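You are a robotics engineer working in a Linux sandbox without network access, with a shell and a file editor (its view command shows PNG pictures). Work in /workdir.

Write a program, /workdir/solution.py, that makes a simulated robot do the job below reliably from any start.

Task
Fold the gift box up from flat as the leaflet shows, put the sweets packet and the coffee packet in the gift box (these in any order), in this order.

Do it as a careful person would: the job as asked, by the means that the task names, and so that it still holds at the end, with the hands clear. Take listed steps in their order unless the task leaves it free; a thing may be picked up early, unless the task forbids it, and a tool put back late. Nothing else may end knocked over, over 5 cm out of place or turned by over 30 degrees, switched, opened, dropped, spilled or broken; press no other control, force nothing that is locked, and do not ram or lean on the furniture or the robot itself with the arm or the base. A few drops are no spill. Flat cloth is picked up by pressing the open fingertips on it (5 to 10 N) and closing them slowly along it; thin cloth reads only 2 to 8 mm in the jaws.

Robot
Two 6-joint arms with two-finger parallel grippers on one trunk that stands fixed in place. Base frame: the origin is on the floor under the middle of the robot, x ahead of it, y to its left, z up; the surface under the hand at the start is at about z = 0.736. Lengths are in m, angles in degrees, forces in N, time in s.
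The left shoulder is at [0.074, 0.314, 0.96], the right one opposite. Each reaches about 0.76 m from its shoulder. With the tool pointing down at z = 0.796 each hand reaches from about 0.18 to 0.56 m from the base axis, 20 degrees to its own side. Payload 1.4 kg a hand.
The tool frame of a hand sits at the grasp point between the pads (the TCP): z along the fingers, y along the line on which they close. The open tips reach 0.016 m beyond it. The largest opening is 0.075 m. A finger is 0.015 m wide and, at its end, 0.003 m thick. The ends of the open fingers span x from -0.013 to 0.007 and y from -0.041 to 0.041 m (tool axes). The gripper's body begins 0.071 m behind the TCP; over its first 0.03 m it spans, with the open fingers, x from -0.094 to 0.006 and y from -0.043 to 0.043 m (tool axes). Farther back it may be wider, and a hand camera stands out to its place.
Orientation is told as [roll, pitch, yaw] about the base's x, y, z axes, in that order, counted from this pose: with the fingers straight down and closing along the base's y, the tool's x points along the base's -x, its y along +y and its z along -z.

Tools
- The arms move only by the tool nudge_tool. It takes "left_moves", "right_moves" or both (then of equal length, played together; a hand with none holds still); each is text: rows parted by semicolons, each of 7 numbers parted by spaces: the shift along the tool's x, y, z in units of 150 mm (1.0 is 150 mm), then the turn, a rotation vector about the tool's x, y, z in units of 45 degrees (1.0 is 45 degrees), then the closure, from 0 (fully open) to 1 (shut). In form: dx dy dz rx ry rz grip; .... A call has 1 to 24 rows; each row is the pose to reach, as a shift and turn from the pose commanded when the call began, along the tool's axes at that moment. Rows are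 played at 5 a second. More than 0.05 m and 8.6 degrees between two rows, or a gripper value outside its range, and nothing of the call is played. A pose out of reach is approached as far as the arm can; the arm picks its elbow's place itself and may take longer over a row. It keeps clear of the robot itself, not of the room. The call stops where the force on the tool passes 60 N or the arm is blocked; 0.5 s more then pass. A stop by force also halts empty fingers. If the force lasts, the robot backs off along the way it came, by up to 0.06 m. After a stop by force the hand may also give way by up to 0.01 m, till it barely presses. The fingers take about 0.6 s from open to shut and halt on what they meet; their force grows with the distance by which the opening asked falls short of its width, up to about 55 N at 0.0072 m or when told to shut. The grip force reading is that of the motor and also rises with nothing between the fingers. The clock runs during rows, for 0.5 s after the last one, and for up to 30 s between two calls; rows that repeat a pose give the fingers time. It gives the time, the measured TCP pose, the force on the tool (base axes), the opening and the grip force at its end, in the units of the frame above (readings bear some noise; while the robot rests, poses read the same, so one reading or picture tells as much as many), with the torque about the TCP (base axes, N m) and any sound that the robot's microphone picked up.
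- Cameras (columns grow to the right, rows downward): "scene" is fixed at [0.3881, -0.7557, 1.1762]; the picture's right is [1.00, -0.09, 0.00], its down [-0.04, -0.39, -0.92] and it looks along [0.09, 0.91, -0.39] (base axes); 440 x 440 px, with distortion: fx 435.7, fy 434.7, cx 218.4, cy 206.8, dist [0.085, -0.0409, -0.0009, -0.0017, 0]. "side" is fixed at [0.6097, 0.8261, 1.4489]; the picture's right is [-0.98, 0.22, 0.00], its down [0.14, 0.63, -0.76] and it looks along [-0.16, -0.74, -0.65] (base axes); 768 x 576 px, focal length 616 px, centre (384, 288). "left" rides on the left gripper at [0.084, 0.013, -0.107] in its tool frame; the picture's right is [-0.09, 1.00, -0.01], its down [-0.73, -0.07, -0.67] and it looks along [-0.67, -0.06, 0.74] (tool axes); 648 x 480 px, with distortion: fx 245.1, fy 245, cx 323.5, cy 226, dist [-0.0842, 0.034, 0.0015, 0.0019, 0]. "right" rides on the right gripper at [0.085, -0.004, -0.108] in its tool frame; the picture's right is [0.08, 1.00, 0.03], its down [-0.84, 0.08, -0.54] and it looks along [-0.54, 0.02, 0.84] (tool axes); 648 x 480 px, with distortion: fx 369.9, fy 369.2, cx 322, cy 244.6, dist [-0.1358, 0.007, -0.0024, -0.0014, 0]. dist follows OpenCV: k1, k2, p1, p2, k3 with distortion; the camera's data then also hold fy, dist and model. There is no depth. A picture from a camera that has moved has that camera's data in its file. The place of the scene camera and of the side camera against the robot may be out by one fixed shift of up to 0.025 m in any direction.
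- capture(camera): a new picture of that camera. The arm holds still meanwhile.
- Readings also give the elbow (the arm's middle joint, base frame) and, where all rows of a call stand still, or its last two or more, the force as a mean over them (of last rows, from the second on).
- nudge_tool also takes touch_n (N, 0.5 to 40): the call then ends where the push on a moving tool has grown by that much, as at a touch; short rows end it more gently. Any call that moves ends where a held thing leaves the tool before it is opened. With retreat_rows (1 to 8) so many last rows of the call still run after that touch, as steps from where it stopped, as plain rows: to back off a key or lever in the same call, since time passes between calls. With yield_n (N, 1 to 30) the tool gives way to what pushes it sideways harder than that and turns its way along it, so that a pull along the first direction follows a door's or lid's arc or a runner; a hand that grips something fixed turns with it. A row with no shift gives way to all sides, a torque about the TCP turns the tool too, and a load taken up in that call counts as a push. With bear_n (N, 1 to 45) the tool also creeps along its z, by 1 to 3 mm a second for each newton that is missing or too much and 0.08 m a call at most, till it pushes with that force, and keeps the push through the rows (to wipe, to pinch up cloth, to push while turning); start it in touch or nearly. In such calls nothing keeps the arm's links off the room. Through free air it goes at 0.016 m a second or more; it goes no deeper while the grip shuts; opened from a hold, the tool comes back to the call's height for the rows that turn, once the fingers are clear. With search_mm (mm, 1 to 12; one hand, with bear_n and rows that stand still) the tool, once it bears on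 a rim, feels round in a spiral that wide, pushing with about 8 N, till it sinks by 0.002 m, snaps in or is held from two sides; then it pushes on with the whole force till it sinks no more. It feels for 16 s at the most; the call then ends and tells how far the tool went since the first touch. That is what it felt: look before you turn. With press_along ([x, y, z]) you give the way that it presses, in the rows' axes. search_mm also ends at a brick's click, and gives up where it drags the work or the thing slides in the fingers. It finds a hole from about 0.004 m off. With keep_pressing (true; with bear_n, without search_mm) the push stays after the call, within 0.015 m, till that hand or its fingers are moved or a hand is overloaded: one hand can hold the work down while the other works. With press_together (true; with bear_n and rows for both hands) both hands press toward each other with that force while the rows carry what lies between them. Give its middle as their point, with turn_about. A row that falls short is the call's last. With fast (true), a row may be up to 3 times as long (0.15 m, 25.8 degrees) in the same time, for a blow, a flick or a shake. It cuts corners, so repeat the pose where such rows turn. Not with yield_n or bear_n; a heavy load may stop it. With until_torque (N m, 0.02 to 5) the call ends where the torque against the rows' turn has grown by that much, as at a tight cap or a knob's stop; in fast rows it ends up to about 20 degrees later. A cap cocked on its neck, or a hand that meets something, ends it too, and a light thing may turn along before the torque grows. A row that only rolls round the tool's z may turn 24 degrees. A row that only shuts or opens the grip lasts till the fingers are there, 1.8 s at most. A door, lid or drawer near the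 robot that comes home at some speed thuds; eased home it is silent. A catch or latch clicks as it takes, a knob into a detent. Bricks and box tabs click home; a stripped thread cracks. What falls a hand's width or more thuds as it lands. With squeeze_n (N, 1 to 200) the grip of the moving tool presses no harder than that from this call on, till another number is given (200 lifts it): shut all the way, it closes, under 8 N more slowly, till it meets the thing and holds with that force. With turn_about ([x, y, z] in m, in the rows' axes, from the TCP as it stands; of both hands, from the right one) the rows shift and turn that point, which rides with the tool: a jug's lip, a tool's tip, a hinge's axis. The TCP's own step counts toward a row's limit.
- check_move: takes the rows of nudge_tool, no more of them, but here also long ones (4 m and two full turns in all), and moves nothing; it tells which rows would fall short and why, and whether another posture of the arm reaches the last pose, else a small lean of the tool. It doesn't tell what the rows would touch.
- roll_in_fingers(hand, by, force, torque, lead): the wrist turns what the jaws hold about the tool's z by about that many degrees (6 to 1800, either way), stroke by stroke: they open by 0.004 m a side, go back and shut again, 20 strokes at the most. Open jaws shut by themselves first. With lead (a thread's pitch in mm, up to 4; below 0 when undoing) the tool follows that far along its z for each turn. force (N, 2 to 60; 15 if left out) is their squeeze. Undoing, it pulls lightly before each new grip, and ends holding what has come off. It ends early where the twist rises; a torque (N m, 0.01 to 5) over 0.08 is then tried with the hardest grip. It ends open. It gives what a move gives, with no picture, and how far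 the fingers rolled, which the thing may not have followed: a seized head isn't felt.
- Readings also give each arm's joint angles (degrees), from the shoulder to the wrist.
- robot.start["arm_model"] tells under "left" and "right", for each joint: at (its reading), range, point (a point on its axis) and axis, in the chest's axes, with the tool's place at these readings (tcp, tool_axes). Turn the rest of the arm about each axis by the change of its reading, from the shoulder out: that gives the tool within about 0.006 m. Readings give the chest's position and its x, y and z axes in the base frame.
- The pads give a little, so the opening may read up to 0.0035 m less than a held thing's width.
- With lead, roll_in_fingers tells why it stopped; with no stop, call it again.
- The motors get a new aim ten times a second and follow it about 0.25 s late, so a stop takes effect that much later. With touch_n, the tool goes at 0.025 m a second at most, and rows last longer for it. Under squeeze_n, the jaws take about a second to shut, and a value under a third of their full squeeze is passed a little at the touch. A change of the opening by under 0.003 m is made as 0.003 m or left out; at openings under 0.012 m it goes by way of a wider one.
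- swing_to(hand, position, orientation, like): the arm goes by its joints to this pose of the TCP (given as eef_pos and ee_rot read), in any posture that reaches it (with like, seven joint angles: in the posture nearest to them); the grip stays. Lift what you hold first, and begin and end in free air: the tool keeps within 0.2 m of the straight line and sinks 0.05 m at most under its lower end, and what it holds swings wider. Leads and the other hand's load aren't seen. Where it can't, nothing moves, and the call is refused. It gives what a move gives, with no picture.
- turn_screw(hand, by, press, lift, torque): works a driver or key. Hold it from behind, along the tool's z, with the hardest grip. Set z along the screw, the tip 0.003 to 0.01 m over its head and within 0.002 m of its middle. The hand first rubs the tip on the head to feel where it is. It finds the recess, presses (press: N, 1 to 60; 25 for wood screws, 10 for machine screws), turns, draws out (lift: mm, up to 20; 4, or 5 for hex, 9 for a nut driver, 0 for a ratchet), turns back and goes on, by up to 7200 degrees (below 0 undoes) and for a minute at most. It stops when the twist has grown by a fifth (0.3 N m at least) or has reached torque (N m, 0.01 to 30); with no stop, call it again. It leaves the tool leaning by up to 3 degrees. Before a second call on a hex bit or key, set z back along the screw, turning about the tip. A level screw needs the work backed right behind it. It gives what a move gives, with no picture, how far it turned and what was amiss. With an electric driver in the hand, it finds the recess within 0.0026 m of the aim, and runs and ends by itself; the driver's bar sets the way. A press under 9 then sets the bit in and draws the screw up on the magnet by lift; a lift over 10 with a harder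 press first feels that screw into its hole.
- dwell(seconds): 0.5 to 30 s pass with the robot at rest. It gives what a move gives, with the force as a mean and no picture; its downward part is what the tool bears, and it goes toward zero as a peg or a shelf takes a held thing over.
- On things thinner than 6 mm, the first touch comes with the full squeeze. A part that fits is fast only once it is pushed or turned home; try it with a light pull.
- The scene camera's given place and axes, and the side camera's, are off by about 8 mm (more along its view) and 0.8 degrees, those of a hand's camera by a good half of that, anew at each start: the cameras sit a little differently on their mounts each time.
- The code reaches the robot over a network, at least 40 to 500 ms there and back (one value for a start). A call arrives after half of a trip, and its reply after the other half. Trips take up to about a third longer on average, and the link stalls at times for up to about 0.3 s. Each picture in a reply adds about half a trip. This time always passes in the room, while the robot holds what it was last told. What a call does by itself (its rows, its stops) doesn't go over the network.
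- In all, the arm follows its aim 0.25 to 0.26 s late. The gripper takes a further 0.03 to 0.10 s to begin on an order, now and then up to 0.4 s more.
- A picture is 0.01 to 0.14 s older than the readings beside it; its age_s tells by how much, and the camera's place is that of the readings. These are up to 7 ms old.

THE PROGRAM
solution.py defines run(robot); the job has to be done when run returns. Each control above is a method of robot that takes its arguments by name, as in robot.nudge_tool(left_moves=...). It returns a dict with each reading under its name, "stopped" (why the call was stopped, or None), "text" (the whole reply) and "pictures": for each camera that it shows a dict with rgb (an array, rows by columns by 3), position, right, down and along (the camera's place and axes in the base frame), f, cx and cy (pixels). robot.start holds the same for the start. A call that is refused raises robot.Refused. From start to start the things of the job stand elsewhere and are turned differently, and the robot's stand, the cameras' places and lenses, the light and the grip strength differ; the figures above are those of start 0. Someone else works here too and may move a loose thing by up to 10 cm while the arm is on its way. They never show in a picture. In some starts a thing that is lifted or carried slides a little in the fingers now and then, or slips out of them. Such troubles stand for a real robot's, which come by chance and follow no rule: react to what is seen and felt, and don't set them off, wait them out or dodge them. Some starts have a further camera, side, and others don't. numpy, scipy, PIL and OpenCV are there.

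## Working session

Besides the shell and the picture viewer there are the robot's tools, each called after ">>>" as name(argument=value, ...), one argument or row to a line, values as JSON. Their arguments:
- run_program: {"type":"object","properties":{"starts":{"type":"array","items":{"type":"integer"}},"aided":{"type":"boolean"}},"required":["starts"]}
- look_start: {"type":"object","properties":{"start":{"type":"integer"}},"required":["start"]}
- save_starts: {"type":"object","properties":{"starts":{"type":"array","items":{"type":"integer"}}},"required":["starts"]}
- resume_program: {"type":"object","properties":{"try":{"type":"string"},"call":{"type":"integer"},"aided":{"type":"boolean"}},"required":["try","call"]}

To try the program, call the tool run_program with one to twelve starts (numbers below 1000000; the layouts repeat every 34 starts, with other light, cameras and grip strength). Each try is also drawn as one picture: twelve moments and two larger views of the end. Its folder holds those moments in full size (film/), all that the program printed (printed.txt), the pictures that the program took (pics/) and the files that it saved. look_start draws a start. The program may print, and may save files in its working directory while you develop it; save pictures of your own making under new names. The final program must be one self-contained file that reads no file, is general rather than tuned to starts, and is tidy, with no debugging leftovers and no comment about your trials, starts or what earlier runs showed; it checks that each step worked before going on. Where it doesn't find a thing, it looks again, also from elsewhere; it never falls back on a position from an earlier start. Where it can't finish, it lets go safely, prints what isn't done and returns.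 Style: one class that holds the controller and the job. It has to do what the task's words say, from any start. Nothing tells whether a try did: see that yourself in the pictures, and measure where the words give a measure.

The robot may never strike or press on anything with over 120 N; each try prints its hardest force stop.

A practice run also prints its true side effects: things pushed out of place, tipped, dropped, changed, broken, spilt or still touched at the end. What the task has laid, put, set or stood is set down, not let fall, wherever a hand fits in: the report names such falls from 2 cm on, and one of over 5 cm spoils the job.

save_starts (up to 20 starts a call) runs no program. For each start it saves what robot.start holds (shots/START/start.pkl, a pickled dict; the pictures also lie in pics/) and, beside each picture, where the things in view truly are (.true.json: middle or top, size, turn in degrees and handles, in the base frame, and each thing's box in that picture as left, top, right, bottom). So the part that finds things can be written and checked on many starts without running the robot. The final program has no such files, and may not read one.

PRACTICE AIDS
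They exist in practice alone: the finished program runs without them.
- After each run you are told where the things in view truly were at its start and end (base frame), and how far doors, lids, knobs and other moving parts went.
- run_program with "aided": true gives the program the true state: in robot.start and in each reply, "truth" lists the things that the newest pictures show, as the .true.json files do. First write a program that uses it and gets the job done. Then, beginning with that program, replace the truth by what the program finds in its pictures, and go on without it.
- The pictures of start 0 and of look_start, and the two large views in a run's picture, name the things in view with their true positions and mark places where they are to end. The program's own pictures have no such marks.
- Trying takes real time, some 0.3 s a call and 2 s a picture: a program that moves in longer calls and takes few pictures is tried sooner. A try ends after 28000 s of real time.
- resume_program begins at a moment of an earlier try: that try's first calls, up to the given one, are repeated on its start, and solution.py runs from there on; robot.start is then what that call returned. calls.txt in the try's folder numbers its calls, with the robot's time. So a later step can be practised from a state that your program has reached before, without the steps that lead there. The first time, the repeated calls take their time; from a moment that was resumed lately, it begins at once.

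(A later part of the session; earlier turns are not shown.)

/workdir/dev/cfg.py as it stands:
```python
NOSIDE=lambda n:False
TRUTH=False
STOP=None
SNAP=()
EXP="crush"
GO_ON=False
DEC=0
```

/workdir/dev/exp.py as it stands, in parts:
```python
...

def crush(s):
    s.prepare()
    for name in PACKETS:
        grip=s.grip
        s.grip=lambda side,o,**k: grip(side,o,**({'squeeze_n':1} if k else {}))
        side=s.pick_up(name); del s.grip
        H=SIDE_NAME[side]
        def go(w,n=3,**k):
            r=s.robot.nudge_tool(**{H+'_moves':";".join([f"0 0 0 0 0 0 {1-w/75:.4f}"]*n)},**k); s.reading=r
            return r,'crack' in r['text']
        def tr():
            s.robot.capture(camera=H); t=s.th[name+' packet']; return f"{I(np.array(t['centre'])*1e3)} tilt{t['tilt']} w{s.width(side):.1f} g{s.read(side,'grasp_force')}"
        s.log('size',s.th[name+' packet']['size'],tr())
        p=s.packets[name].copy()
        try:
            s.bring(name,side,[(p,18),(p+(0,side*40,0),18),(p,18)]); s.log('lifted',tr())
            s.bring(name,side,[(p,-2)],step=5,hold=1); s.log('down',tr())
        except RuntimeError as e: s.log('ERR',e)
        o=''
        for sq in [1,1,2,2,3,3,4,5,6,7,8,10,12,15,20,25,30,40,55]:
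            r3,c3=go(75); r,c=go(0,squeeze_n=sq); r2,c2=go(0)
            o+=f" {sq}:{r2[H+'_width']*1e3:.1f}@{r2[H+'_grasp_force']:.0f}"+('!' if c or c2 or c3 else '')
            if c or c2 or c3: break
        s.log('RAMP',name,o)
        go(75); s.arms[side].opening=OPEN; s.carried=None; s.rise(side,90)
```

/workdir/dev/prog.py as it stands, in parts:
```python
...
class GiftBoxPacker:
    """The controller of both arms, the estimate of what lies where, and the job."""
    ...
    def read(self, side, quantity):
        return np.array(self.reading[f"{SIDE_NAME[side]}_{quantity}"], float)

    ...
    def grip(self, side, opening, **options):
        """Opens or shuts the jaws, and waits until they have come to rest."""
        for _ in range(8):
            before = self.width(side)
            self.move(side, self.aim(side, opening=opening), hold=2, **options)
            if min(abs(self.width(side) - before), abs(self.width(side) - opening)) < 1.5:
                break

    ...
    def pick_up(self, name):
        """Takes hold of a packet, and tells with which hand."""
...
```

>>> run_program(
  starts=[97,99,90,22,102,108],
  aided=true,
)

```text
start 97: the program ran to its end; ended at 40 s after 31 calls; force stops 0; side effects: none; picture: runs/097_start97/film.png
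truly, at the start (base frame, m): gift box middle [0.439, -0.029, 0.739], turned -73.0 degrees; sweets packet middle [0.351, 0.266, 0.753], turned 11.0 degrees; gift box inside top [0.443, -0.028, 0.74], turned -73.0 degrees; coffee packet middle [0.348, -0.41, 0.755], turned -43.0 degrees; gift box right front ear middle [0.389, -0.186, 0.739], turned to 0.0 degrees (shut 90.0, open 0.0); gift box right outer wall middle [0.48, -0.16, 0.739], turned to 0.0 degrees (shut 90.0, open 0.0); gift box front wall middle [0.348, -0.058, 0.739], turned to 0.0 degrees (shut 90.0, open 0.0); gift box right wall top middle [0.49, -0.191, 0.739], turned to 0.0 degrees (shut 90.0, open 0.0); gift box right inner wall middle [0.499, -0.222, 0.739], turned to 0.0 degrees (shut 90.0, open 0.0); gift box left front ear middle [0.309, 0.071, 0.739], turned to 0.0 degrees (shut 90.0, open 0.0); gift box left wall top middle [0.388, 0.133, 0.739], turned to 0.0 degrees (shut 90.0, open 0.0); gift box left outer wall middle [0.398, 0.102, 0.739], turned to 0.0 degrees (shut 90.0, open 0.0); gift box left inner wall middle [0.379, 0.163, 0.739], turned to 0.0 degrees (shut 90.0, open 0.0); gift box right back ear middle [0.569, -0.129, 0.739], turned to 0.0 degrees (shut 90.0, open 0.0); gift box back wall middle [0.53, -0.001, 0.739], turned to 0.0 degrees (shut 90.0, open 0.0); gift box left back ear middle [0.489, 0.128, 0.739], turned to 0.0 degrees (shut 90.0, open 0.0)
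truly, at the end (base frame, m): gift box middle [0.439, -0.029, 0.739], turned -73.0 degrees; sweets packet middle [0.351, 0.266, 0.753], turned 11.0 degrees; gift box inside top [0.443, -0.028, 0.74], turned -73.0 degrees; coffee packet middle [0.348, -0.41, 0.755], turned -43.0 degrees; gift box left inner wall middle [0.379, 0.163, 0.739], turned to 0.0 degrees (shut 90.0, open 0.0); gift box left wall top middle [0.388, 0.133, 0.739], turned to 0.0 degrees (shut 90.0, open 0.0); gift box left outer wall middle [0.398, 0.102, 0.739], turned to 0.0 degrees (shut 90.0, open 0.0); gift box left front ear middle [0.309, 0.071, 0.739], turned to 0.0 degrees (shut 90.0, open 0.0); gift box left back ear middle [0.489, 0.128, 0.739], turned to 0.0 degrees (shut 90.0, open 0.0); gift box right front ear middle [0.389, -0.186, 0.739], turned to 0.0 degrees (shut 90.0, open 0.0); gift box right inner wall middle [0.499, -0.222, 0.739], turned to 0.0 degrees (shut 90.0, open 0.0); gift box right wall top middle [0.49, -0.191, 0.739], turned to 0.0 degrees (shut 90.0, open 0.0); gift box right outer wall middle [0.48, -0.16, 0.739], turned to 0.0 degrees (shut 90.0, open 0.0); leaflet middle [0.679, -0.265, 0.87], turned -109.0 degrees; gift box right back ear middle [0.569, -0.129, 0.739], turned to 0.0 degrees (shut 90.0, open 0.0); gift box front wall middle [0.348, -0.058, 0.739], turned to 0.0 degrees (shut 90.0, open 0.0)
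truly, parts that move: gift box right front ear turns from 90 (shut) to 0 (open) degrees: 0 at the start, 0 to 0 on the way, 0 at the end; gift box right outer wall turns from 90 (shut) to 0 (open) degrees: 0 at the start, 0 to 0 on the way, 0 at the end; gift box front wall turns from 90 (shut) to 0 (open) degrees: 0 at the start, 0 to 0 on the way, 0 at the end; gift box right wall top turns from 90 (shut) to 0 (open) degrees: 0 at the start, 0 to 0 on the way, 0 at the end; gift box right inner wall turns from 90 (shut) to 0 (open) degrees: 0 at the start, 0 to 0 on the way, 0 at the end; gift box left front ear turns from 90 (shut) to 0 (open) degrees: 0 at the start, 0 to 0 on the way, 0 at the end; gift box left wall top turns from 90 (shut) to 0 (open) degrees: 0 at the start, 0 to 0 on the way, 0 at the end; gift box left outer wall turns from 90 (shut) to 0 (open) degrees: 0 at the start, 0 to 0 on the way, 0 at the end

start 99: the program ran to its end; ended at 37 s after 31 calls; force stops 0; side effects: none; picture: runs/097_start99/film.png
truly, at the start (base frame, m): gift box middle [0.435, -0.21, 0.751], turned -27.0 degrees; sweets packet middle [0.596, 0.13, 0.765], turned 97.0 degrees; gift box inside top [0.437, -0.206, 0.753], turned -27.0 degrees; coffee packet middle [0.409, -0.509, 0.768], turned -1.0 degrees; gift box left front ear middle [0.272, -0.233, 0.751], turned to 0.0 degrees (shut 90.0, open 0.0); gift box front wall middle [0.392, -0.295, 0.751], turned to 0.0 degrees (shut 90.0, open 0.0); gift box right front ear middle [0.513, -0.354, 0.751], turned to 0.0 degrees (shut 90.0, open 0.0); gift box left outer wall middle [0.312, -0.148, 0.751], turned to 0.0 degrees (shut 90.0, open 0.0)
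truly, at the end (base frame, m): gift box middle [0.435, -0.21, 0.751], turned -27.0 degrees; sweets packet middle [0.596, 0.13, 0.765], turned 97.0 degrees; gift box inside top [0.437, -0.206, 0.753], turned -27.0 degrees; coffee packet middle [0.409, -0.509, 0.768], turned -1.0 degrees; gift box front wall middle [0.392, -0.295, 0.751], turned to 0.0 degrees (shut 90.0, open 0.0); gift box right front ear middle [0.513, -0.354, 0.751], turned to 0.0 degrees (shut 90.0, open 0.0); gift box left front ear middle [0.272, -0.233, 0.751], turned to 0.0 degrees (shut 90.0, open 0.0); gift box right outer wall middle [0.558, -0.271, 0.751], turned to 0.0 degrees (shut 90.0, open 0.0); gift box right wall top middle [0.587, -0.286, 0.751], turned to 0.0 degrees (shut 90.0, open 0.0); gift box left outer wall middle [0.312, -0.148, 0.751], turned to 0.0 degrees (shut 90.0, open 0.0); gift box right inner wall middle [0.615, -0.3, 0.751], turned to 0.0 degrees (shut 90.0, open 0.0); leaflet middle [0.786, -0.077, 0.882], turned -89.0 degrees; gift box back wall middle [0.478, -0.124, 0.751], turned to 0.0 degrees (shut 90.0, open 0.0); gift box left wall top middle [0.283, -0.133, 0.751], turned to 0.0 degrees (shut 90.0, open 0.0); gift box right back ear middle [0.598, -0.186, 0.751], turned to 0.0 degrees (shut 90.0, open 0.0); gift box left inner wall middle [0.255, -0.119, 0.751], turned to 0.0 degrees (shut 90.0, open 0.0)
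truly, parts that move: gift box left front ear turns from 90 (shut) to 0 (open) degrees: 0 at the start, 0 to 0 on the way, 0 at the end; gift box front wall turns from 90 (shut) to 0 (open) degrees: 0 at the start, 0 to 0 on the way, 0 at the end; gift box right front ear turns from 90 (shut) to 0 (open) degrees: 0 at the start, 0 to 0 on the way, 0 at the end; gift box left outer wall turns from 90 (shut) to 0 (open) degrees: 0 at the start, 0 to 0 on the way, 0 at the end; gift box left back ear turns from 90 (shut) to 0 (open) degrees: 0 at the start, 0 to 0 on the way, 0 at the end; gift box left wall top turns from 90 (shut) to 0 (open) degrees: 0 at the start, 0 to 0 on the way, 0 at the end; gift box back wall turns from 90 (shut) to 0 (open) degrees: 0 at the start, 0 to 0 on the way, 0 at the end; gift box right outer wall turns from 90 (shut) to 0 (open) degrees: 0 at the start, 0 to 0 on the way, 0 at the end

start 90: the program ran to its end; ended at 34 s after 31 calls; force stops 0; side effects: none; picture: runs/097_start90/film.png
truly, at the start (base frame, m): gift box middle [0.367, -0.139, 0.747], turned -86.0 degrees; sweets packet middle [0.348, 0.305, 0.76], turned -14.0 degrees; gift box inside top [0.371, -0.139, 0.748], turned -86.0 degrees; coffee packet middle [0.245, -0.373, 0.762], turned -18.0 degrees; gift box left front ear middle [0.263, -0.011, 0.747], turned to 0.0 degrees (shut 90.0, open 0.0); gift box left inner wall middle [0.353, 0.062, 0.747], turned to 0.0 degrees (shut 90.0, open 0.0); gift box left wall top middle [0.355, 0.031, 0.747], turned to 0.0 degrees (shut 90.0, open 0.0); gift box left outer wall middle [0.357, -0.002, 0.747], turned to 0.0 degrees (shut 90.0, open 0.0); gift box right front ear middle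 [0.282, -0.28, 0.747], turned to 0.0 degrees (shut 90.0, open 0.0); gift box left back ear middle [0.452, 0.002, 0.747], turned to 0.0 degrees (shut 90.0, open 0.0); gift box front wall middle [0.271, -0.145, 0.747], turned to 0.0 degrees (shut 90.0, open 0.0); gift box right outer wall middle [0.376, -0.276, 0.747], turned to 0.0 degrees (shut 90.0, open 0.0); gift box right wall top middle [0.378, -0.308, 0.747], turned to 0.0 degrees (shut 90.0, open 0.0); gift box right inner wall middle [0.38, -0.34, 0.747], turned to 0.0 degrees (shut 90.0, open 0.0); gift box right back ear middle [0.47, -0.267, 0.747], turned to 0.0 degrees (shut 90.0, open 0.0); gift box back wall middle [0.462, -0.132, 0.747], turned to 0.0 degrees (shut 90.0, open 0.0)
truly, at the end (base frame, m): gift box middle [0.367, -0.139, 0.747], turned -86.0 degrees; sweets packet middle [0.348, 0.305, 0.76], turned -14.0 degrees; gift box inside top [0.371, -0.139, 0.748], turned -86.0 degrees; coffee packet middle [0.245, -0.373, 0.762], turned -18.0 degrees; gift box right inner wall middle [0.38, -0.34, 0.747], turned to 0.0 degrees (shut 90.0, open 0.0); gift box right wall top middle [0.378, -0.308, 0.747], turned to 0.0 degrees (shut 90.0, open 0.0); gift box right outer wall middle [0.376, -0.276, 0.747], turned to 0.0 degrees (shut 90.0, open 0.0); gift box right back ear middle [0.47, -0.267, 0.747], turned to 0.0 degrees (shut 90.0, open 0.0); gift box right front ear middle [0.282, -0.28, 0.747], turned to 0.0 degrees (shut 90.0, open 0.0); gift box left inner wall middle [0.353, 0.062, 0.747], turned to 0.0 degrees (shut 90.0, open 0.0); gift box left wall top middle [0.355, 0.031, 0.747], turned to 0.0 degrees (shut 90.0, open 0.0); gift box back wall middle [0.462, -0.132, 0.747],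 turned to 0.0 degrees (shut 90.0, open 0.0); gift box front wall middle [0.271, -0.145, 0.747], turned to 0.0 degrees (shut 90.0, open 0.0); gift box left outer wall middle [0.357, -0.002, 0.747], turned to 0.0 degrees (shut 90.0, open 0.0); leaflet middle [0.698, -0.27, 0.878], turned -97.0 degrees; gift box left back ear middle [0.452, 0.002, 0.747], turned to 0.0 degrees (shut 90.0, open 0.0)
truly, parts that move: gift box left front ear turns from 90 (shut) to 0 (open) degrees: 0 at the start, 0 to 0 on the way, 0 at the end; gift box left inner wall turns from 90 (shut) to 0 (open) degrees: 0 at the start, 0 to 0 on the way, 0 at the end; gift box left wall top turns from 90 (shut) to 0 (open) degrees: 0 at the start, 0 to 0 on the way, 0 at the end; gift box left outer wall turns from 90 (shut) to 0 (open) degrees: 0 at the start, 0 to 0 on the way, 0 at the end; gift box right front ear turns from 90 (shut) to 0 (open) degrees: 0 at the start, 0 to 0 on the way, 0 at the end; gift box left back ear turns from 90 (shut) to 0 (open) degrees: 0 at the start, 0 to 0 on the way, 0 at the end; gift box front wall turns from 90 (shut) to 0 (open) degrees: 0 at the start, 0 to 0 on the way, 0 at the end; gift box right outer wall turns from 90 (shut) to 0 (open) degrees: 0 at the start, 0 to 0 on the way, 0 at the end

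start 22: the program ran to its end; ended at 37 s after 31 calls; force stops 0; side effects: none; picture: runs/097_start22/film.png
truly, at the start (base frame, m): gift box middle [0.367, -0.139, 0.747], turned -86.0 degrees; sweets packet middle [0.348, 0.305, 0.76], turned -14.0 degrees; gift box inside top [0.371, -0.139, 0.748], turned -86.0 degrees; coffee packet middle [0.245, -0.373, 0.762], turned -18.0 degrees; gift box right front ear middle [0.282, -0.28, 0.747], turned to 0.0 degrees (shut 90.0, open 0.0); gift box left front ear middle [0.263, -0.011, 0.747], turned to 0.0 degrees (shut 90.0, open 0.0); gift box right outer wall middle [0.376, -0.276, 0.747], turned to 0.0 degrees (shut 90.0, open 0.0); gift box left wall top middle [0.355, 0.031, 0.747], turned to 0.0 degrees (shut 90.0, open 0.0); gift box left inner wall middle [0.353, 0.062, 0.747], turned to 0.0 degrees (shut 90.0, open 0.0); gift box right wall top middle [0.378, -0.308, 0.747], turned to 0.0 degrees (shut 90.0, open 0.0); gift box left outer wall middle [0.357, -0.002, 0.747], turned to 0.0 degrees (shut 90.0, open 0.0); gift box front wall middle [0.271, -0.145, 0.747], turned to 0.0 degrees (shut 90.0, open 0.0); gift box right inner wall middle [0.38, -0.34, 0.747], turned to 0.0 degrees (shut 90.0, open 0.0); gift box right back ear middle [0.47, -0.267, 0.747], turned to 0.0 degrees (shut 90.0, open 0.0); gift box left back ear middle [0.452, 0.002, 0.747], turned to 0.0 degrees (shut 90.0, open 0.0); gift box back wall middle [0.462, -0.132, 0.747], turned to 0.0 degrees (shut 90.0, open 0.0)
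truly, at the end (base frame, m): gift box middle [0.367, -0.139, 0.747], turned -86.0 degrees; sweets packet middle [0.348, 0.305, 0.76], turned -14.0 degrees; gift box inside top [0.371, -0.139, 0.748], turned -86.0 degrees; coffee packet middle [0.245, -0.373, 0.762], turned -18.0 degrees; gift box right inner wall middle [0.38, -0.34, 0.747], turned to 0.0 degrees (shut 90.0, open 0.0); gift box right wall top middle [0.378, -0.308, 0.747], turned to 0.0 degrees (shut 90.0, open 0.0); gift box right outer wall middle [0.376, -0.276, 0.747], turned to 0.0 degrees (shut 90.0, open 0.0); gift box right back ear middle [0.47, -0.267, 0.747], turned to 0.0 degrees (shut 90.0, open 0.0); gift box right front ear middle [0.282, -0.28, 0.747], turned to 0.0 degrees (shut 90.0, open 0.0); gift box left inner wall middle [0.353, 0.062, 0.747], turned to 0.0 degrees (shut 90.0, open 0.0); gift box back wall middle [0.462, -0.132, 0.747], turned to 0.0 degrees (shut 90.0, open 0.0); gift box left wall top middle [0.355, 0.031, 0.747], turned to 0.0 degrees (shut 90.0, open 0.0); gift box front wall middle [0.271, -0.145, 0.747], turned to 0.0 degrees (shut 90.0, open 0.0); gift box left outer wall middle [0.357, -0.002, 0.747], turned to 0.0 degrees (shut 90.0, open 0.0); leaflet middle [0.698, -0.27, 0.878], turned -97.0 degrees; gift box left back ear middle [0.452, 0.002, 0.747], turned to 0.0 degrees (shut 90.0, open 0.0)
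truly, parts that move: gift box right front ear turns from 90 (shut) to 0 (open) degrees: 0 at the start, 0 to 0 on the way, 0 at the end; gift box left front ear turns from 90 (shut) to 0 (open) degrees: 0 at the start, 0 to 0 on the way, 0 at the end; gift box right outer wall turns from 90 (shut) to 0 (open) degrees: 0 at the start, 0 to 0 on the way, 0 at the end; gift box left wall top turns from 90 (shut) to 0 (open) degrees: 0 at the start, 0 to 0 on the way, 0 at the end; gift box left inner wall turns from 90 (shut) to 0 (open) degrees: 0 at the start, 0 to 0 on the way, 0 at the end; gift box right wall top turns from 90 (shut) to 0 (open) degrees: 0 at the start, 0 to 0 on the way, 0 at the end; gift box left outer wall turns from 90 (shut) to 0 (open) degrees: 0 at the start, 0 to 0 on the way, 0 at the end; gift box front wall turns from 90 (shut) to 0 (open) degrees: 0 at the start, 0 to 0 on the way, 0 at the end

start 102: the program ran to its end; ended at 35 s after 31 calls; force stops 0; side effects: none; picture: runs/097_start102/film.png
truly, at the start (base frame, m): gift box middle [0.516, 0.12, 0.737], turned 108.0 degrees; sweets packet middle [0.522, 0.42, 0.752], turned -14.0 degrees; gift box inside top [0.512, 0.118, 0.739], turned 108.0 degrees; coffee packet middle [0.474, -0.263, 0.752], turned -168.0 degrees; gift box right inner wall middle [0.453, 0.311, 0.737], turned to 0.0 degrees (shut 90.0, open 0.0); gift box right wall top middle [0.463, 0.281, 0.737], turned to 0.0 degrees (shut 90.0, open 0.0); gift box right back ear middle [0.384, 0.218, 0.737], turned to 0.0 degrees (shut 90.0, open 0.0); gift box right outer wall middle [0.473, 0.25, 0.737], turned to 0.0 degrees (shut 90.0, open 0.0); gift box right front ear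 middle [0.564, 0.277, 0.737], turned to 0.0 degrees (shut 90.0, open 0.0); gift box back wall middle [0.425, 0.09, 0.737], turned to 0.0 degrees (shut 90.0, open 0.0); gift box front wall middle [0.607, 0.149, 0.737], turned to 0.0 degrees (shut 90.0, open 0.0); gift box left back ear middle [0.468, -0.038, 0.737], turned to 0.0 degrees (shut 90.0, open 0.0); gift box left outer wall middle [0.559, -0.011, 0.737], turned to 0.0 degrees (shut 90.0, open 0.0); gift box left front ear middle [0.648, 0.021, 0.737], turned to 0.0 degrees (shut 90.0, open 0.0)
truly, at the end (base frame, m): gift box middle [0.516, 0.12, 0.737], turned 108.0 degrees; sweets packet middle [0.522, 0.42, 0.752], turned -14.0 degrees; gift box inside top [0.512, 0.118, 0.739], turned 108.0 degrees; coffee packet middle [0.474, -0.263, 0.752], turned -168.0 degrees; gift box right inner wall middle [0.453, 0.311, 0.737], turned to 0.0 degrees (shut 90.0, open 0.0); gift box right front ear middle [0.564, 0.277, 0.737], turned to 0.0 degrees (shut 90.0, open 0.0); gift box right wall top middle [0.463, 0.281, 0.737], turned to 0.0 degrees (shut 90.0, open 0.0); gift box right outer wall middle [0.473, 0.25, 0.737], turned to 0.0 degrees (shut 90.0, open 0.0); gift box right back ear middle [0.384, 0.218, 0.737], turned to 0.0 degrees (shut 90.0, open 0.0); gift box front wall middle [0.607, 0.149, 0.737], turned to 0.0 degrees (shut 90.0, open 0.0); gift box back wall middle [0.425, 0.09, 0.737], turned to 0.0 degrees (shut 90.0, open 0.0); gift box left back ear middle [0.468, -0.038, 0.737], turned to 0.0 degrees (shut 90.0, open 0.0); gift box left inner wall middle [0.579, -0.072, 0.737], turned to 0.0 degrees (shut 90.0, open 0.0); gift box left wall top middle [0.569, -0.042, 0.737], turned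 to 0.0 degrees (shut 90.0, open 0.0); gift box left front ear middle [0.648, 0.021, 0.737], turned to 0.0 degrees (shut 90.0, open 0.0); gift box left outer wall middle [0.559, -0.011, 0.737], turned to 0.0 degrees (shut 90.0, open 0.0)
truly, parts that move: gift box right inner wall turns from 90 (shut) to 0 (open) degrees: 0 at the start, 0 to 0 on the way, 0 at the end; gift box right wall top turns from 90 (shut) to 0 (open) degrees: 0 at the start, 0 to 0 on the way, 0 at the end; gift box right back ear turns from 90 (shut) to 0 (open) degrees: 0 at the start, 0 to 0 on the way, 0 at the end; gift box right outer wall turns from 90 (shut) to 0 (open) degrees: 0 at the start, 0 to 0 on the way, 0 at the end; gift box right front ear turns from 90 (shut) to 0 (open) degrees: 0 at the start, 0 to 0 on the way, 0 at the end; gift box back wall turns from 90 (shut) to 0 (open) degrees: 0 at the start, 0 to 0 on the way, 0 at the end; gift box front wall turns from 90 (shut) to 0 (open) degrees: 0 at the start, 0 to 0 on the way, 0 at the end; gift box left back ear turns from 90 (shut) to 0 (open) degrees: 0 at the start, 0 to 0 on the way, 0 at the end

start 108: the program ran to its end; ended at 40 s after 31 calls; force stops 0; side effects: none; picture: runs/097_start108/film.png
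truly, at the start (base frame, m): gift box middle [0.445, 0.061, 0.733], turned -61.0 degrees; sweets packet middle [0.553, 0.42, 0.747], turned 114.0 degrees; gift box inside top [0.449, 0.063, 0.735], turned -61.0 degrees; coffee packet middle [0.625, -0.343, 0.748], turned -43.0 degrees; gift box left front ear middle [0.297, 0.132, 0.733], turned to 0.0 degrees (shut 90.0, open 0.0); gift box left outer wall middle [0.378, 0.181, 0.733], turned to 0.0 degrees (shut 90.0, open 0.0); gift box left wall top middle [0.362, 0.209, 0.733], turned to 0.0 degrees (shut 90.0, open 0.0); gift box left inner wall middle [0.347, 0.237, 0.733], turned to 0.0 degrees (shut 90.0, open 0.0); gift box front wall middle [0.362, 0.014, 0.733], turned to 0.0 degrees (shut 90.0, open 0.0); gift box left back ear middle [0.462, 0.224, 0.733], turned to 0.0 degrees (shut 90.0, open 0.0); gift box back wall middle [0.529, 0.107, 0.733], turned to 0.0 degrees (shut 90.0, open 0.0); gift box right front ear middle [0.429, -0.103, 0.733], turned to 0.0 degrees (shut 90.0, open 0.0); gift box right outer wall middle [0.512, -0.059, 0.733], turned to 0.0 degrees (shut 90.0, open 0.0); gift box right wall top middle [0.528, -0.088, 0.733], turned to 0.0 degrees (shut 90.0, open 0.0); gift box right back ear middle [0.593, -0.011, 0.733], turned to 0.0 degrees (shut 90.0, open 0.0); gift box right inner wall middle [0.544, -0.115, 0.733], turned to 0.0 degrees (shut 90.0, open 0.0)
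truly, at the end (base frame, m): gift box middle [0.445, 0.061, 0.733], turned -61.0 degrees; sweets packet middle [0.553, 0.42, 0.747], turned 114.0 degrees; gift box inside top [0.449, 0.063, 0.735], turned -61.0 degrees; coffee packet middle [0.625, -0.343, 0.748], turned -43.0 degrees; gift box left back ear middle [0.462, 0.224, 0.733], turned to 0.0 degrees (shut 90.0, open 0.0); gift box left inner wall middle [0.347, 0.237, 0.733], turned to 0.0 degrees (shut 90.0, open 0.0); gift box left wall top middle [0.362, 0.209, 0.733], turned to 0.0 degrees (shut 90.0, open 0.0); gift box right front ear middle [0.429, -0.103, 0.733], turned to 0.0 degrees (shut 90.0, open 0.0); gift box left outer wall middle [0.378, 0.181, 0.733], turned to 0.0 degrees (shut 90.0, open 0.0); gift box right inner wall middle [0.544, -0.115, 0.733], turned to 0.0 degrees (shut 90.0, open 0.0); leaflet middle [0.737, 0.145, 0.864], turned -78.0 degrees; gift box back wall middle [0.529, 0.107, 0.733], turned to 0.0 degrees (shut 90.0, open 0.0); gift box right wall top middle [0.528, -0.088, 0.733], turned to 0.0 degrees (shut 90.0, open 0.0); gift box right outer wall middle [0.512, -0.059, 0.733], turned to 0.0 degrees (shut 90.0, open 0.0); gift box left front ear middle [0.297, 0.132, 0.733], turned to 0.0 degrees (shut 90.0, open 0.0); gift box front wall middle [0.362, 0.014, 0.733], turned to 0.0 degrees (shut 90.0, open 0.0)
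truly, parts that move: gift box left front ear turns from 90 (shut) to 0 (open) degrees: 0 at the start, 0 to 0 on the way, 0 at the end; gift box left outer wall turns from 90 (shut) to 0 (open) degrees: 0 at the start, 0 to 0 on the way, 0 at the end; gift box left wall top turns from 90 (shut) to 0 (open) degrees: 0 at the start, 0 to 0 on the way, 0 at the end; gift box left inner wall turns from 90 (shut) to 0 (open) degrees: 0 at the start, 0 to 0 on the way, 0 at the end; gift box front wall turns from 90 (shut) to 0 (open) degrees: 0 at the start, 0 to 0 on the way, 0 at the end; gift box left back ear turns from 90 (shut) to 0 (open) degrees: 0 at the start, 0 to 0 on the way, 0 at the end; gift box back wall turns from 90 (shut) to 0 (open) degrees: 0 at the start, 0 to 0 on the way, 0 at the end; gift box right front ear turns from 90 (shut) to 0 (open) degrees: 0 at the start, 0 to 0 on the way, 0 at the end
```

```bash
cd /workdir && for d in runs/097_*; do echo $d; grep -v "^look\|^find\|^under\|^edge\|^cams\|lowered\|^time" $d/log.txt | cut -c1-330; done
```

```text
runs/097_start102
g.py", line 1049, in look_under_hand
    self.packets[name], score = self.locate_packet(name, [self.capture(side)], before, 40)
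                                ~~~~~~~~~~~~~~~~~~^^^^^^^^^^^^^^^^^^^^^^^^^^^^^^^^^^^^^^^^
  File "/workdir/dev/devrun.py", line 79, in locate_packet
    s.record('packet',views,(name,a),s.snapshot()); o=super().locate_packet(name,views,*a); s.scores=getattr(s,'scores',[])[-1:]+[round(o[1]/len(views),2)]; return o
    ~~~~~~~~^^^^^^^^^^^^^^^^^^^^^^^^^^^^^^^^^^^^^^
  File "/workdir/dev/devrun.py", line 64, in record
    s.nlook+=1; pickle.dump(dict(kind=kind,snap=snap,args=args,pics=[(v.name,v.pic,v.arm) for v in views]),open(f'look{s.nlook:03d}.pkl','wb'))
                ~~~~~~~~~~~^^^^^^^^^^^^^^^^^^^^^^^^^^^^^^^^^^^^^^^^^^^^^^^^^^^^^^^^^^^^^^^^^^^^^^^^^^^^^^^^^^^^^^^^^^^^^^^^^^^^^^^^^^^^^^^^^^^^
AttributeError: Can't get local object 'crush.<locals>.<lambda>'

runs/097_start108
g.py", line 1049, in look_under_hand
    self.packets[name], score = self.locate_packet(name, [self.capture(side)], before, 40)
                                ~~~~~~~~~~~~~~~~~~^^^^^^^^^^^^^^^^^^^^^^^^^^^^^^^^^^^^^^^^
  File "/workdir/dev/devrun.py", line 79, in locate_packet
    s.record('packet',views,(name,a),s.snapshot()); o=super().locate_packet(name,views,*a); s.scores=getattr(s,'scores',[])[-1:]+[round(o[1]/len(views),2)]; return o
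    ~~~~~~~~^^^^^^^^^^^^^^^^^^^^^^^^^^^^^^^^^^^^^^
  File "/workdir/dev/devrun.py", line 64, in record
    s.nlook+=1; pickle.dump(dict(kind=kind,snap=snap,args=args,pics=[(v.name,v.pic,v.arm) for v in views]),open(f'look{s.nlook:03d}.pkl','wb'))
                ~~~~~~~~~~~^^^^^^^^^^^^^^^^^^^^^^^^^^^^^^^^^^^^^^^^^^^^^^^^^^^^^^^^^^^^^^^^^^^^^^^^^^^^^^^^^^^^^^^^^^^^^^^^^^^^^^^^^^^^^^^^^^^^
AttributeError: Can't get local object 'crush.<locals>.<lambda>'

runs/097_start22
g.py", line 1049, in look_under_hand
    self.packets[name], score = self.locate_packet(name, [self.capture(side)], before, 40)
                                ~~~~~~~~~~~~~~~~~~^^^^^^^^^^^^^^^^^^^^^^^^^^^^^^^^^^^^^^^^
  File "/workdir/dev/devrun.py", line 79, in locate_packet
    s.record('packet',views,(name,a),s.snapshot()); o=super().locate_packet(name,views,*a); s.scores=getattr(s,'scores',[])[-1:]+[round(o[1]/len(views),2)]; return o
    ~~~~~~~~^^^^^^^^^^^^^^^^^^^^^^^^^^^^^^^^^^^^^^
  File "/workdir/dev/devrun.py", line 64, in record
    s.nlook+=1; pickle.dump(dict(kind=kind,snap=snap,args=args,pics=[(v.name,v.pic,v.arm) for v in views]),open(f'look{s.nlook:03d}.pkl','wb'))
                ~~~~~~~~~~~^^^^^^^^^^^^^^^^^^^^^^^^^^^^^^^^^^^^^^^^^^^^^^^^^^^^^^^^^^^^^^^^^^^^^^^^^^^^^^^^^^^^^^^^^^^^^^^^^^^^^^^^^^^^^^^^^^^^
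AttributeError: Can't get local object 'crush.<locals>.<lambda>'

runs/097_start90
g.py", line 1049, in look_under_hand
    self.packets[name], score = self.locate_packet(name, [self.capture(side)], before, 40)
                                ~~~~~~~~~~~~~~~~~~^^^^^^^^^^^^^^^^^^^^^^^^^^^^^^^^^^^^^^^^
  File "/workdir/dev/devrun.py", line 79, in locate_packet
    s.record('packet',views,(name,a),s.snapshot()); o=super().locate_packet(name,views,*a); s.scores=getattr(s,'scores',[])[-1:]+[round(o[1]/len(views),2)]; return o
    ~~~~~~~~^^^^^^^^^^^^^^^^^^^^^^^^^^^^^^^^^^^^^^
  File "/workdir/dev/devrun.py", line 64, in record
    s.nlook+=1; pickle.dump(dict(kind=kind,snap=snap,args=args,pics=[(v.name,v.pic,v.arm) for v in views]),open(f'look{s.nlook:03d}.pkl','wb'))
                ~~~~~~~~~~~^^^^^^^^^^^^^^^^^^^^^^^^^^^^^^^^^^^^^^^^^^^^^^^^^^^^^^^^^^^^^^^^^^^^^^^^^^^^^^^^^^^^^^^^^^^^^^^^^^^^^^^^^^^^^^^^^^^^
AttributeError: Can't get local object 'crush.<locals>.<lambda>'

runs/097_start97
g.py", line 1049, in look_under_hand
    self.packets[name], score = self.locate_packet(name, [self.capture(side)], before, 40)
                                ~~~~~~~~~~~~~~~~~~^^^^^^^^^^^^^^^^^^^^^^^^^^^^^^^^^^^^^^^^
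  File "/workdir/dev/devrun.py", line 79, in locate_packet
    s.record('packet',views,(name,a),s.snapshot()); o=super().locate_packet(name,views,*a); s.scores=getattr(s,'scores',[])[-1:]+[round(o[1]/len(views),2)]; return o
    ~~~~~~~~^^^^^^^^^^^^^^^^^^^^^^^^^^^^^^^^^^^^^^
  File "/workdir/dev/devrun.py", line 64, in record
    s.nlook+=1; pickle.dump(dict(kind=kind,snap=snap,args=args,pics=[(v.name,v.pic,v.arm) for v in views]),open(f'look{s.nlook:03d}.pkl','wb'))
                ~~~~~~~~~~~^^^^^^^^^^^^^^^^^^^^^^^^^^^^^^^^^^^^^^^^^^^^^^^^^^^^^^^^^^^^^^^^^^^^^^^^^^^^^^^^^^^^^^^^^^^^^^^^^^^^^^^^^^^^^^^^^^^^
AttributeError: Can't get local object 'crush.<locals>.<lambda>'

runs/097_start99
g.py", line 1049, in look_under_hand
    self.packets[name], score = self.locate_packet(name, [self.capture(side)], before, 40)
                                ~~~~~~~~~~~~~~~~~~^^^^^^^^^^^^^^^^^^^^^^^^^^^^^^^^^^^^^^^^
  File "/workdir/dev/devrun.py", line 79, in locate_packet
    s.record('packet',views,(name,a),s.snapshot()); o=super().locate_packet(name,views,*a); s.scores=getattr(s,'scores',[])[-1:]+[round(o[1]/len(views),2)]; return o
    ~~~~~~~~^^^^^^^^^^^^^^^^^^^^^^^^^^^^^^^^^^^^^^
  File "/workdir/dev/devrun.py", line 64, in record
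    s.nlook+=1; pickle.dump(dict(kind=kind,snap=snap,args=args,pics=[(v.name,v.pic,v.arm) for v in views]),open(f'look{s.nlook:03d}.pkl','wb'))
                ~~~~~~~~~~~^^^^^^^^^^^^^^^^^^^^^^^^^^^^^^^^^^^^^^^^^^^^^^^^^^^^^^^^^^^^^^^^^^^^^^^^^^^^^^^^^^^^^^^^^^^^^^^^^^^^^^^^^^^^^^^^^^^^
AttributeError: Can't get local object 'crush.<locals>.<lambda>'
```

```bash
cd /workdir && python3 - <<'EOF'
t=open('dev/exp.py').read()
t=t.replace("""        grip=s.grip
        s.grip=lambda side,o,**k: grip(side,o,**({'squeeze_n':1} if k else {}))
        side=s.pick_up(name); del s.grip
""","""        type(s).grip=lambda s,side,o,**k: GiftBoxPacker.grip(s,side,o,**({'squeeze_n':1} if k else {}))
        side=s.pick_up(name)
""")
open('dev/exp.py','w').write(t)
EOF
```

```text
(no output)
```

>>> run_program(
  starts=[99,90,102],
  aided=true,
)

```text
start 99: the program ran to its end; ended at 81 s after 56 calls; force stops 0; side effects: gift sweets broken; gift sweets is still touched; picture: runs/098_start99/film.png
truly, at the start (base frame, m): gift box middle [0.435, -0.21, 0.751], turned -27.0 degrees; sweets packet middle [0.596, 0.13, 0.765], turned 97.0 degrees; gift box inside top [0.437, -0.206, 0.753], turned -27.0 degrees; coffee packet middle [0.409, -0.509, 0.768], turned -1.0 degrees; gift box left front ear middle [0.272, -0.233, 0.751], turned to 0.0 degrees (shut 90.0, open 0.0); gift box front wall middle [0.392, -0.295, 0.751], turned to 0.0 degrees (shut 90.0, open 0.0); gift box right front ear middle [0.513, -0.354, 0.751], turned to 0.0 degrees (shut 90.0, open 0.0); gift box left outer wall middle [0.312, -0.148, 0.751], turned to 0.0 degrees (shut 90.0, open 0.0)
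truly, at the end (base frame, m): gift box middle [0.435, -0.21, 0.751], turned -27.0 degrees; sweets packet middle [0.463, 0.17, 0.765], turned 98.0 degrees; gift box inside top [0.437, -0.206, 0.753], turned -27.0 degrees; coffee packet middle [0.409, -0.509, 0.768], turned -1.0 degrees; gift box front wall middle [0.392, -0.295, 0.751], turned to 0.0 degrees (shut 90.0, open 0.0); gift box right front ear middle [0.513, -0.354, 0.751], turned to 0.0 degrees (shut 90.0, open 0.0); gift box left front ear middle [0.272, -0.233, 0.751], turned to 0.0 degrees (shut 90.0, open 0.0); gift box right outer wall middle [0.558, -0.271, 0.751], turned to 0.0 degrees (shut 90.0, open 0.0); gift box right wall top middle [0.587, -0.286, 0.751], turned to 0.0 degrees (shut 90.0, open 0.0); gift box left back ear middle [0.357, -0.065, 0.751], turned to 0.0 degrees (shut 90.0, open 0.0); gift box left outer wall middle [0.312, -0.148, 0.751], turned to 0.0 degrees (shut 90.0, open 0.0); gift box right inner wall middle [0.615, -0.3, 0.751], turned to 0.0 degrees (shut 90.0, open 0.0); gift box back wall middle [0.478, -0.124, 0.751], turned to 0.0 degrees (shut 90.0, open 0.0); gift box left wall top middle [0.283, -0.133, 0.751], turned to 0.0 degrees (shut 90.0, open 0.0); gift box right back ear middle [0.598, -0.186, 0.751], turned to 0.0 degrees (shut 90.0, open 0.0); gift box left inner wall middle [0.255, -0.119, 0.751], turned to 0.0 degrees (shut 90.0, open 0.0)
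truly, parts that move: gift box left front ear turns from 90 (shut) to 0 (open) degrees: 0 at the start, 0 to 0 on the way, 0 at the end; gift box front wall turns from 90 (shut) to 0 (open) degrees: 0 at the start, 0 to 0 on the way, 0 at the end; gift box right front ear turns from 90 (shut) to 0 (open) degrees: 0 at the start, 0 to 0 on the way, 0 at the end; gift box left outer wall turns from 90 (shut) to 0 (open) degrees: 0 at the start, 0 to 0 on the way, 0 at the end; gift box left back ear turns from 90 (shut) to 0 (open) degrees: 0 at the start, 0 to 0 on the way, 0 at the end; gift box left wall top turns from 90 (shut) to 0 (open) degrees: 0 at the start, 0 to 0 on the way, 0 at the end; gift box back wall turns from 90 (shut) to 0 (open) degrees: 0 at the start, 0 to 0 on the way, 0 at the end; gift box right outer wall turns from 90 (shut) to 0 (open) degrees: 0 at the start, 0 to 0 on the way, 0 at the end

start 90: the program ran to its end; ended at 43 s after 39 calls; force stops 0; side effects: gift sweets is still touched; picture: runs/098_start90/film.png
truly, at the start (base frame, m): gift box middle [0.367, -0.139, 0.747], turned -86.0 degrees; sweets packet middle [0.348, 0.305, 0.76], turned -14.0 degrees; gift box inside top [0.371, -0.139, 0.748], turned -86.0 degrees; coffee packet middle [0.245, -0.373, 0.762], turned -18.0 degrees; gift box left front ear middle [0.263, -0.011, 0.747], turned to 0.0 degrees (shut 90.0, open 0.0); gift box left inner wall middle [0.353, 0.062, 0.747], turned to 0.0 degrees (shut 90.0, open 0.0); gift box left wall top middle [0.355, 0.031, 0.747], turned to 0.0 degrees (shut 90.0, open 0.0); gift box left outer wall middle [0.357, -0.002, 0.747], turned to 0.0 degrees (shut 90.0, open 0.0); gift box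 right front ear middle [0.282, -0.28, 0.747], turned to 0.0 degrees (shut 90.0, open 0.0); gift box left back ear middle [0.452, 0.002, 0.747], turned to 0.0 degrees (shut 90.0, open 0.0); gift box front wall middle [0.271, -0.145, 0.747], turned to 0.0 degrees (shut 90.0, open 0.0); gift box right outer wall middle [0.376, -0.276, 0.747], turned to 0.0 degrees (shut 90.0, open 0.0); gift box right wall top middle [0.378, -0.308, 0.747], turned to 0.0 degrees (shut 90.0, open 0.0); gift box right inner wall middle [0.38, -0.34, 0.747], turned to 0.0 degrees (shut 90.0, open 0.0); gift box right back ear middle [0.47, -0.267, 0.747], turned to 0.0 degrees (shut 90.0, open 0.0); gift box back wall middle [0.462, -0.132, 0.747], turned to 0.0 degrees (shut 90.0, open 0.0)
truly, at the end (base frame, m): gift box middle [0.367, -0.139, 0.747], turned -86.0 degrees; sweets packet middle [0.348, 0.306, 0.76], turned -13.0 degrees; gift box inside top [0.371, -0.139, 0.748], turned -86.0 degrees; coffee packet middle [0.245, -0.373, 0.762], turned -18.0 degrees; gift box right inner wall middle [0.38, -0.34, 0.747], turned to 0.0 degrees (shut 90.0, open 0.0); gift box right wall top middle [0.378, -0.308, 0.747], turned to 0.0 degrees (shut 90.0, open 0.0); gift box right outer wall middle [0.376, -0.276, 0.747], turned to 0.0 degrees (shut 90.0, open 0.0); gift box right back ear middle [0.47, -0.267, 0.747], turned to 0.0 degrees (shut 90.0, open 0.0); gift box right front ear middle [0.282, -0.28, 0.747], turned to 0.0 degrees (shut 90.0, open 0.0); gift box left inner wall middle [0.353, 0.062, 0.747], turned to 0.0 degrees (shut 90.0, open 0.0); gift box left wall top middle [0.355, 0.031, 0.747], turned to 0.0 degrees (shut 90.0, open 0.0); gift box back wall middle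 [0.462, -0.132, 0.747], turned to 0.0 degrees (shut 90.0, open 0.0); gift box front wall middle [0.271, -0.145, 0.747], turned to 0.0 degrees (shut 90.0, open 0.0); gift box left outer wall middle [0.357, -0.002, 0.747], turned to 0.0 degrees (shut 90.0, open 0.0); gift box left back ear middle [0.452, 0.002, 0.747], turned to 0.0 degrees (shut 90.0, open 0.0); gift box left front ear middle [0.263, -0.011, 0.747], turned to 0.0 degrees (shut 90.0, open 0.0)
truly, parts that move: gift box left front ear turns from 90 (shut) to 0 (open) degrees: 0 at the start, 0 to 0 on the way, 0 at the end; gift box left inner wall turns from 90 (shut) to 0 (open) degrees: 0 at the start, 0 to 0 on the way, 0 at the end; gift box left wall top turns from 90 (shut) to 0 (open) degrees: 0 at the start, 0 to 0 on the way, 0 at the end; gift box left outer wall turns from 90 (shut) to 0 (open) degrees: 0 at the start, 0 to 0 on the way, 0 at the end; gift box right front ear turns from 90 (shut) to 0 (open) degrees: 0 at the start, 0 to 0 on the way, 0 at the end; gift box left back ear turns from 90 (shut) to 0 (open) degrees: 0 at the start, 0 to 0 on the way, 0 at the end; gift box front wall turns from 90 (shut) to 0 (open) degrees: 0 at the start, 0 to 0 on the way, 0 at the end; gift box right outer wall turns from 90 (shut) to 0 (open) degrees: 0 at the start, 0 to 0 on the way, 0 at the end

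start 102: the program ran to its end; ended at 43 s after 39 calls; force stops 0; side effects: gift sweets is still touched; picture: runs/098_start102/film.png
truly, at the start (base frame, m): gift box middle [0.516, 0.12, 0.737], turned 108.0 degrees; sweets packet middle [0.522, 0.42, 0.752], turned -14.0 degrees; gift box inside top [0.512, 0.118, 0.739], turned 108.0 degrees; coffee packet middle [0.474, -0.263, 0.752], turned -168.0 degrees; gift box right inner wall middle [0.453, 0.311, 0.737], turned to 0.0 degrees (shut 90.0, open 0.0); gift box right wall top middle [0.463, 0.281, 0.737], turned to 0.0 degrees (shut 90.0, open 0.0); gift box right back ear middle [0.384, 0.218, 0.737], turned to 0.0 degrees (shut 90.0, open 0.0); gift box right outer wall middle [0.473, 0.25, 0.737], turned to 0.0 degrees (shut 90.0, open 0.0); gift box right front ear middle [0.564, 0.277, 0.737], turned to 0.0 degrees (shut 90.0, open 0.0); gift box back wall middle [0.425, 0.09, 0.737], turned to 0.0 degrees (shut 90.0, open 0.0); gift box front wall middle [0.607, 0.149, 0.737], turned to 0.0 degrees (shut 90.0, open 0.0); gift box left back ear middle [0.468, -0.038, 0.737], turned to 0.0 degrees (shut 90.0, open 0.0); gift box left outer wall middle [0.559, -0.011, 0.737], turned to 0.0 degrees (shut 90.0, open 0.0); gift box left front ear middle [0.648, 0.021, 0.737], turned to 0.0 degrees (shut 90.0, open 0.0)
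truly, at the end (base frame, m): gift box middle [0.516, 0.12, 0.737], turned 108.0 degrees; sweets packet middle [0.522, 0.42, 0.752], turned -14.0 degrees; gift box inside top [0.512, 0.118, 0.739], turned 108.0 degrees; coffee packet middle [0.474, -0.263, 0.752], turned -168.0 degrees; gift box right inner wall middle [0.453, 0.311, 0.737], turned to 0.0 degrees (shut 90.0, open 0.0); gift box right front ear middle [0.564, 0.277, 0.737], turned to 0.0 degrees (shut 90.0, open 0.0); gift box right wall top middle [0.463, 0.281, 0.737], turned to 0.0 degrees (shut 90.0, open 0.0); gift box right outer wall middle [0.473, 0.25, 0.737], turned to 0.0 degrees (shut 90.0, open 0.0); gift box right back ear middle [0.384, 0.218, 0.737], turned to 0.0 degrees (shut 90.0, open 0.0); gift box front wall middle [0.607, 0.149, 0.737], turned to 0.0 degrees (shut 90.0, open 0.0); gift box back wall middle [0.425, 0.09, 0.737], turned to 0.0 degrees (shut 90.0, open 0.0); gift box left back ear middle [0.468, -0.038, 0.737], turned to 0.0 degrees (shut 90.0, open 0.0); gift box left inner wall middle [0.579, -0.072, 0.737], turned to 0.0 degrees (shut 90.0, open 0.0); gift box left wall top middle [0.569, -0.042, 0.737], turned to 0.0 degrees (shut 90.0, open 0.0); gift box left front ear middle [0.648, 0.021, 0.737], turned to 0.0 degrees (shut 90.0, open 0.0); gift box left outer wall middle [0.559, -0.011, 0.737], turned to 0.0 degrees (shut 90.0, open 0.0)
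truly, parts that move: gift box right inner wall turns from 90 (shut) to 0 (open) degrees: 0 at the start, 0 to 0 on the way, 0 at the end; gift box right wall top turns from 90 (shut) to 0 (open) degrees: 0 at the start, 0 to 0 on the way, 0 at the end; gift box right back ear turns from 90 (shut) to 0 (open) degrees: 0 at the start, 0 to 0 on the way, 0 at the end; gift box right outer wall turns from 90 (shut) to 0 (open) degrees: 0 at the start, 0 to 0 on the way, 0 at the end; gift box right front ear turns from 90 (shut) to 0 (open) degrees: 0 at the start, 0 to 0 on the way, 0 at the end; gift box back wall turns from 90 (shut) to 0 (open) degrees: 0 at the start, 0 to 0 on the way, 0 at the end; gift box front wall turns from 90 (shut) to 0 (open) degrees: 0 at the start, 0 to 0 on the way, 0 at the end; gift box left back ear turns from 90 (shut) to 0 (open) degrees: 0 at the start, 0 to 0 on the way, 0 at the end
```

```bash
cd /workdir && for d in runs/098_*; do echo $d; grep -v "^look\|^find\|^under\|^edge\|^cams\|lowered\|^time" $d/log.txt | cut -c1-330 | head -20; done
```

```text
runs/098_start102
  1[gripped] 43s m[0,0,0] W[0,0] |l [103,285,10] lag[-1,0,-1] F[-10,-3,2] w48 g2
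Traceback (most recent call last):
  File "/workdir/dev/devrun.py", line 97, in work
    import exp; getattr(exp,cfg.EXP)(s)
                ~~~~~~~~~~~~~~~~~~~~^^^
  File "/workdir/dev/exp.py", line 50, in crush
    s.log('size',s.th[name+' packet']['size'],tr())
                                              ~~^^
  File "/workdir/dev/exp.py", line 49, in tr
    s.robot.capture(camera=H); t=s.th[name+' packet']; return f"{I(np.array(t['centre'])*1e3)} tilt{t['tilt']} w{s.width(side):.1f} g{s.read(side,'grasp_force')}"
                                                                 ^
NameError: name 'I' is not defined

runs/098_start90
  1[gripped] 43s m[0,0,0] W[0,0] |l [10,445,10] lag[-1,-1,-1] F[-3,0,0] w46 g4
Traceback (most recent call last):
  File "/workdir/dev/devrun.py", line 97, in work
    import exp; getattr(exp,cfg.EXP)(s)
                ~~~~~~~~~~~~~~~~~~~~^^^
  File "/workdir/dev/exp.py", line 50, in crush
    s.log('size',s.th[name+' packet']['size'],tr())
                                              ~~^^
  File "/workdir/dev/exp.py", line 49, in tr
    s.robot.capture(camera=H); t=s.th[name+' packet']; return f"{I(np.array(t['centre'])*1e3)} tilt{t['tilt']} w{s.width(side):.1f} g{s.read(side,'grasp_force')}"
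                                                                 ^
NameError: name 'I' is not defined

runs/098_start99
  0[dragged] 48s m[0,0,0] W[0,0] |l [358,90,9] lag[2,1,5] F[6,-3,-3] w0 g42
   !! heard: crack
  2[gripped] 80s m[0,0,0] W[0,0] |l [352,145,9] lag[0,1,0] F[1,1,3] w36 g4
Traceback (most recent call last):
  File "/workdir/dev/devrun.py", line 97, in work
    import exp; getattr(exp,cfg.EXP)(s)
                ~~~~~~~~~~~~~~~~~~~~^^^
  File "/workdir/dev/exp.py", line 50, in crush
    s.log('size',s.th[name+' packet']['size'],tr())
                                              ~~^^
  File "/workdir/dev/exp.py", line 49, in tr
    s.robot.capture(camera=H); t=s.th[name+' packet']; return f"{I(np.array(t['centre'])*1e3)} tilt{t['tilt']} w{s.width(side):.1f} g{s.read(side,'grasp_force')}"
                                                                 ^
NameError: name 'I' is not defined
```

```bash
cd /workdir && sed -i 's/^def crush(s):/def crush(s):\n    from devrun import I/' dev/exp.py; tail -14 runs/098_start99/calls.txt; cat runs/098_start99/log.txt | grep -v "^look" | head -14 | cut -c1-200
```

```text
43 60.6 s nudge_tool
44 62.5 s nudge_tool
45 66.5 s nudge_tool
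46 66.7 s capture
47 68.8 s nudge_tool
48 69.7 s nudge_tool
49 71.4 s nudge_tool
50 72.5 s nudge_tool
51 73.9 s nudge_tool
52 75.3 s nudge_tool
53 77.1 s nudge_tool
54 78.9 s nudge_tool
55 80.2 s nudge_tool
56 80.4 s capture
cams ['scene', 'side']
find7 sweets [593,121,-81] [0.48, 0.04] err[-3,-9,2]
find9 coffee [396,-520,0] [0.02, 0.61] err[-13,-11,1]
edge 248 offsets [ 1.3 -0.4  0.9 -1.6 -0.9 -2.3] [-0.4  0.4  0.4  2.7  2.4  2.4] [1,-1,-4] [-3,1,10]
under10 sweets [595,114,-84] 0.86 err[-1,-16,-1]
  0[dragged] 48s m[0,0,0] W[0,0] |l [358,90,9] lag[2,1,5] F[6,-3,-3] w0 g42
find12 sweets [458,166,-84] [0.61, 0.02] err[-3,-5,-1]
under13 sweets [460,163,-84] 0.93 err[-1,-8,-1]
  1[lowered] 71s m[0,0,0] W[0,0] |l [354,144,19] lag[-2,0,0] F[1,0,3] w75 g0
   !! heard: crack
  2[gripped] 80s m[0,0,0] W[0,0] |l [352,145,9] lag[0,1,0] F[1,1,3] w36 g4
Traceback (most recent call last):
  File "/workdir/dev/devrun.py", line 97, in work
    import exp; getattr(exp,cfg.EXP)(s)
```

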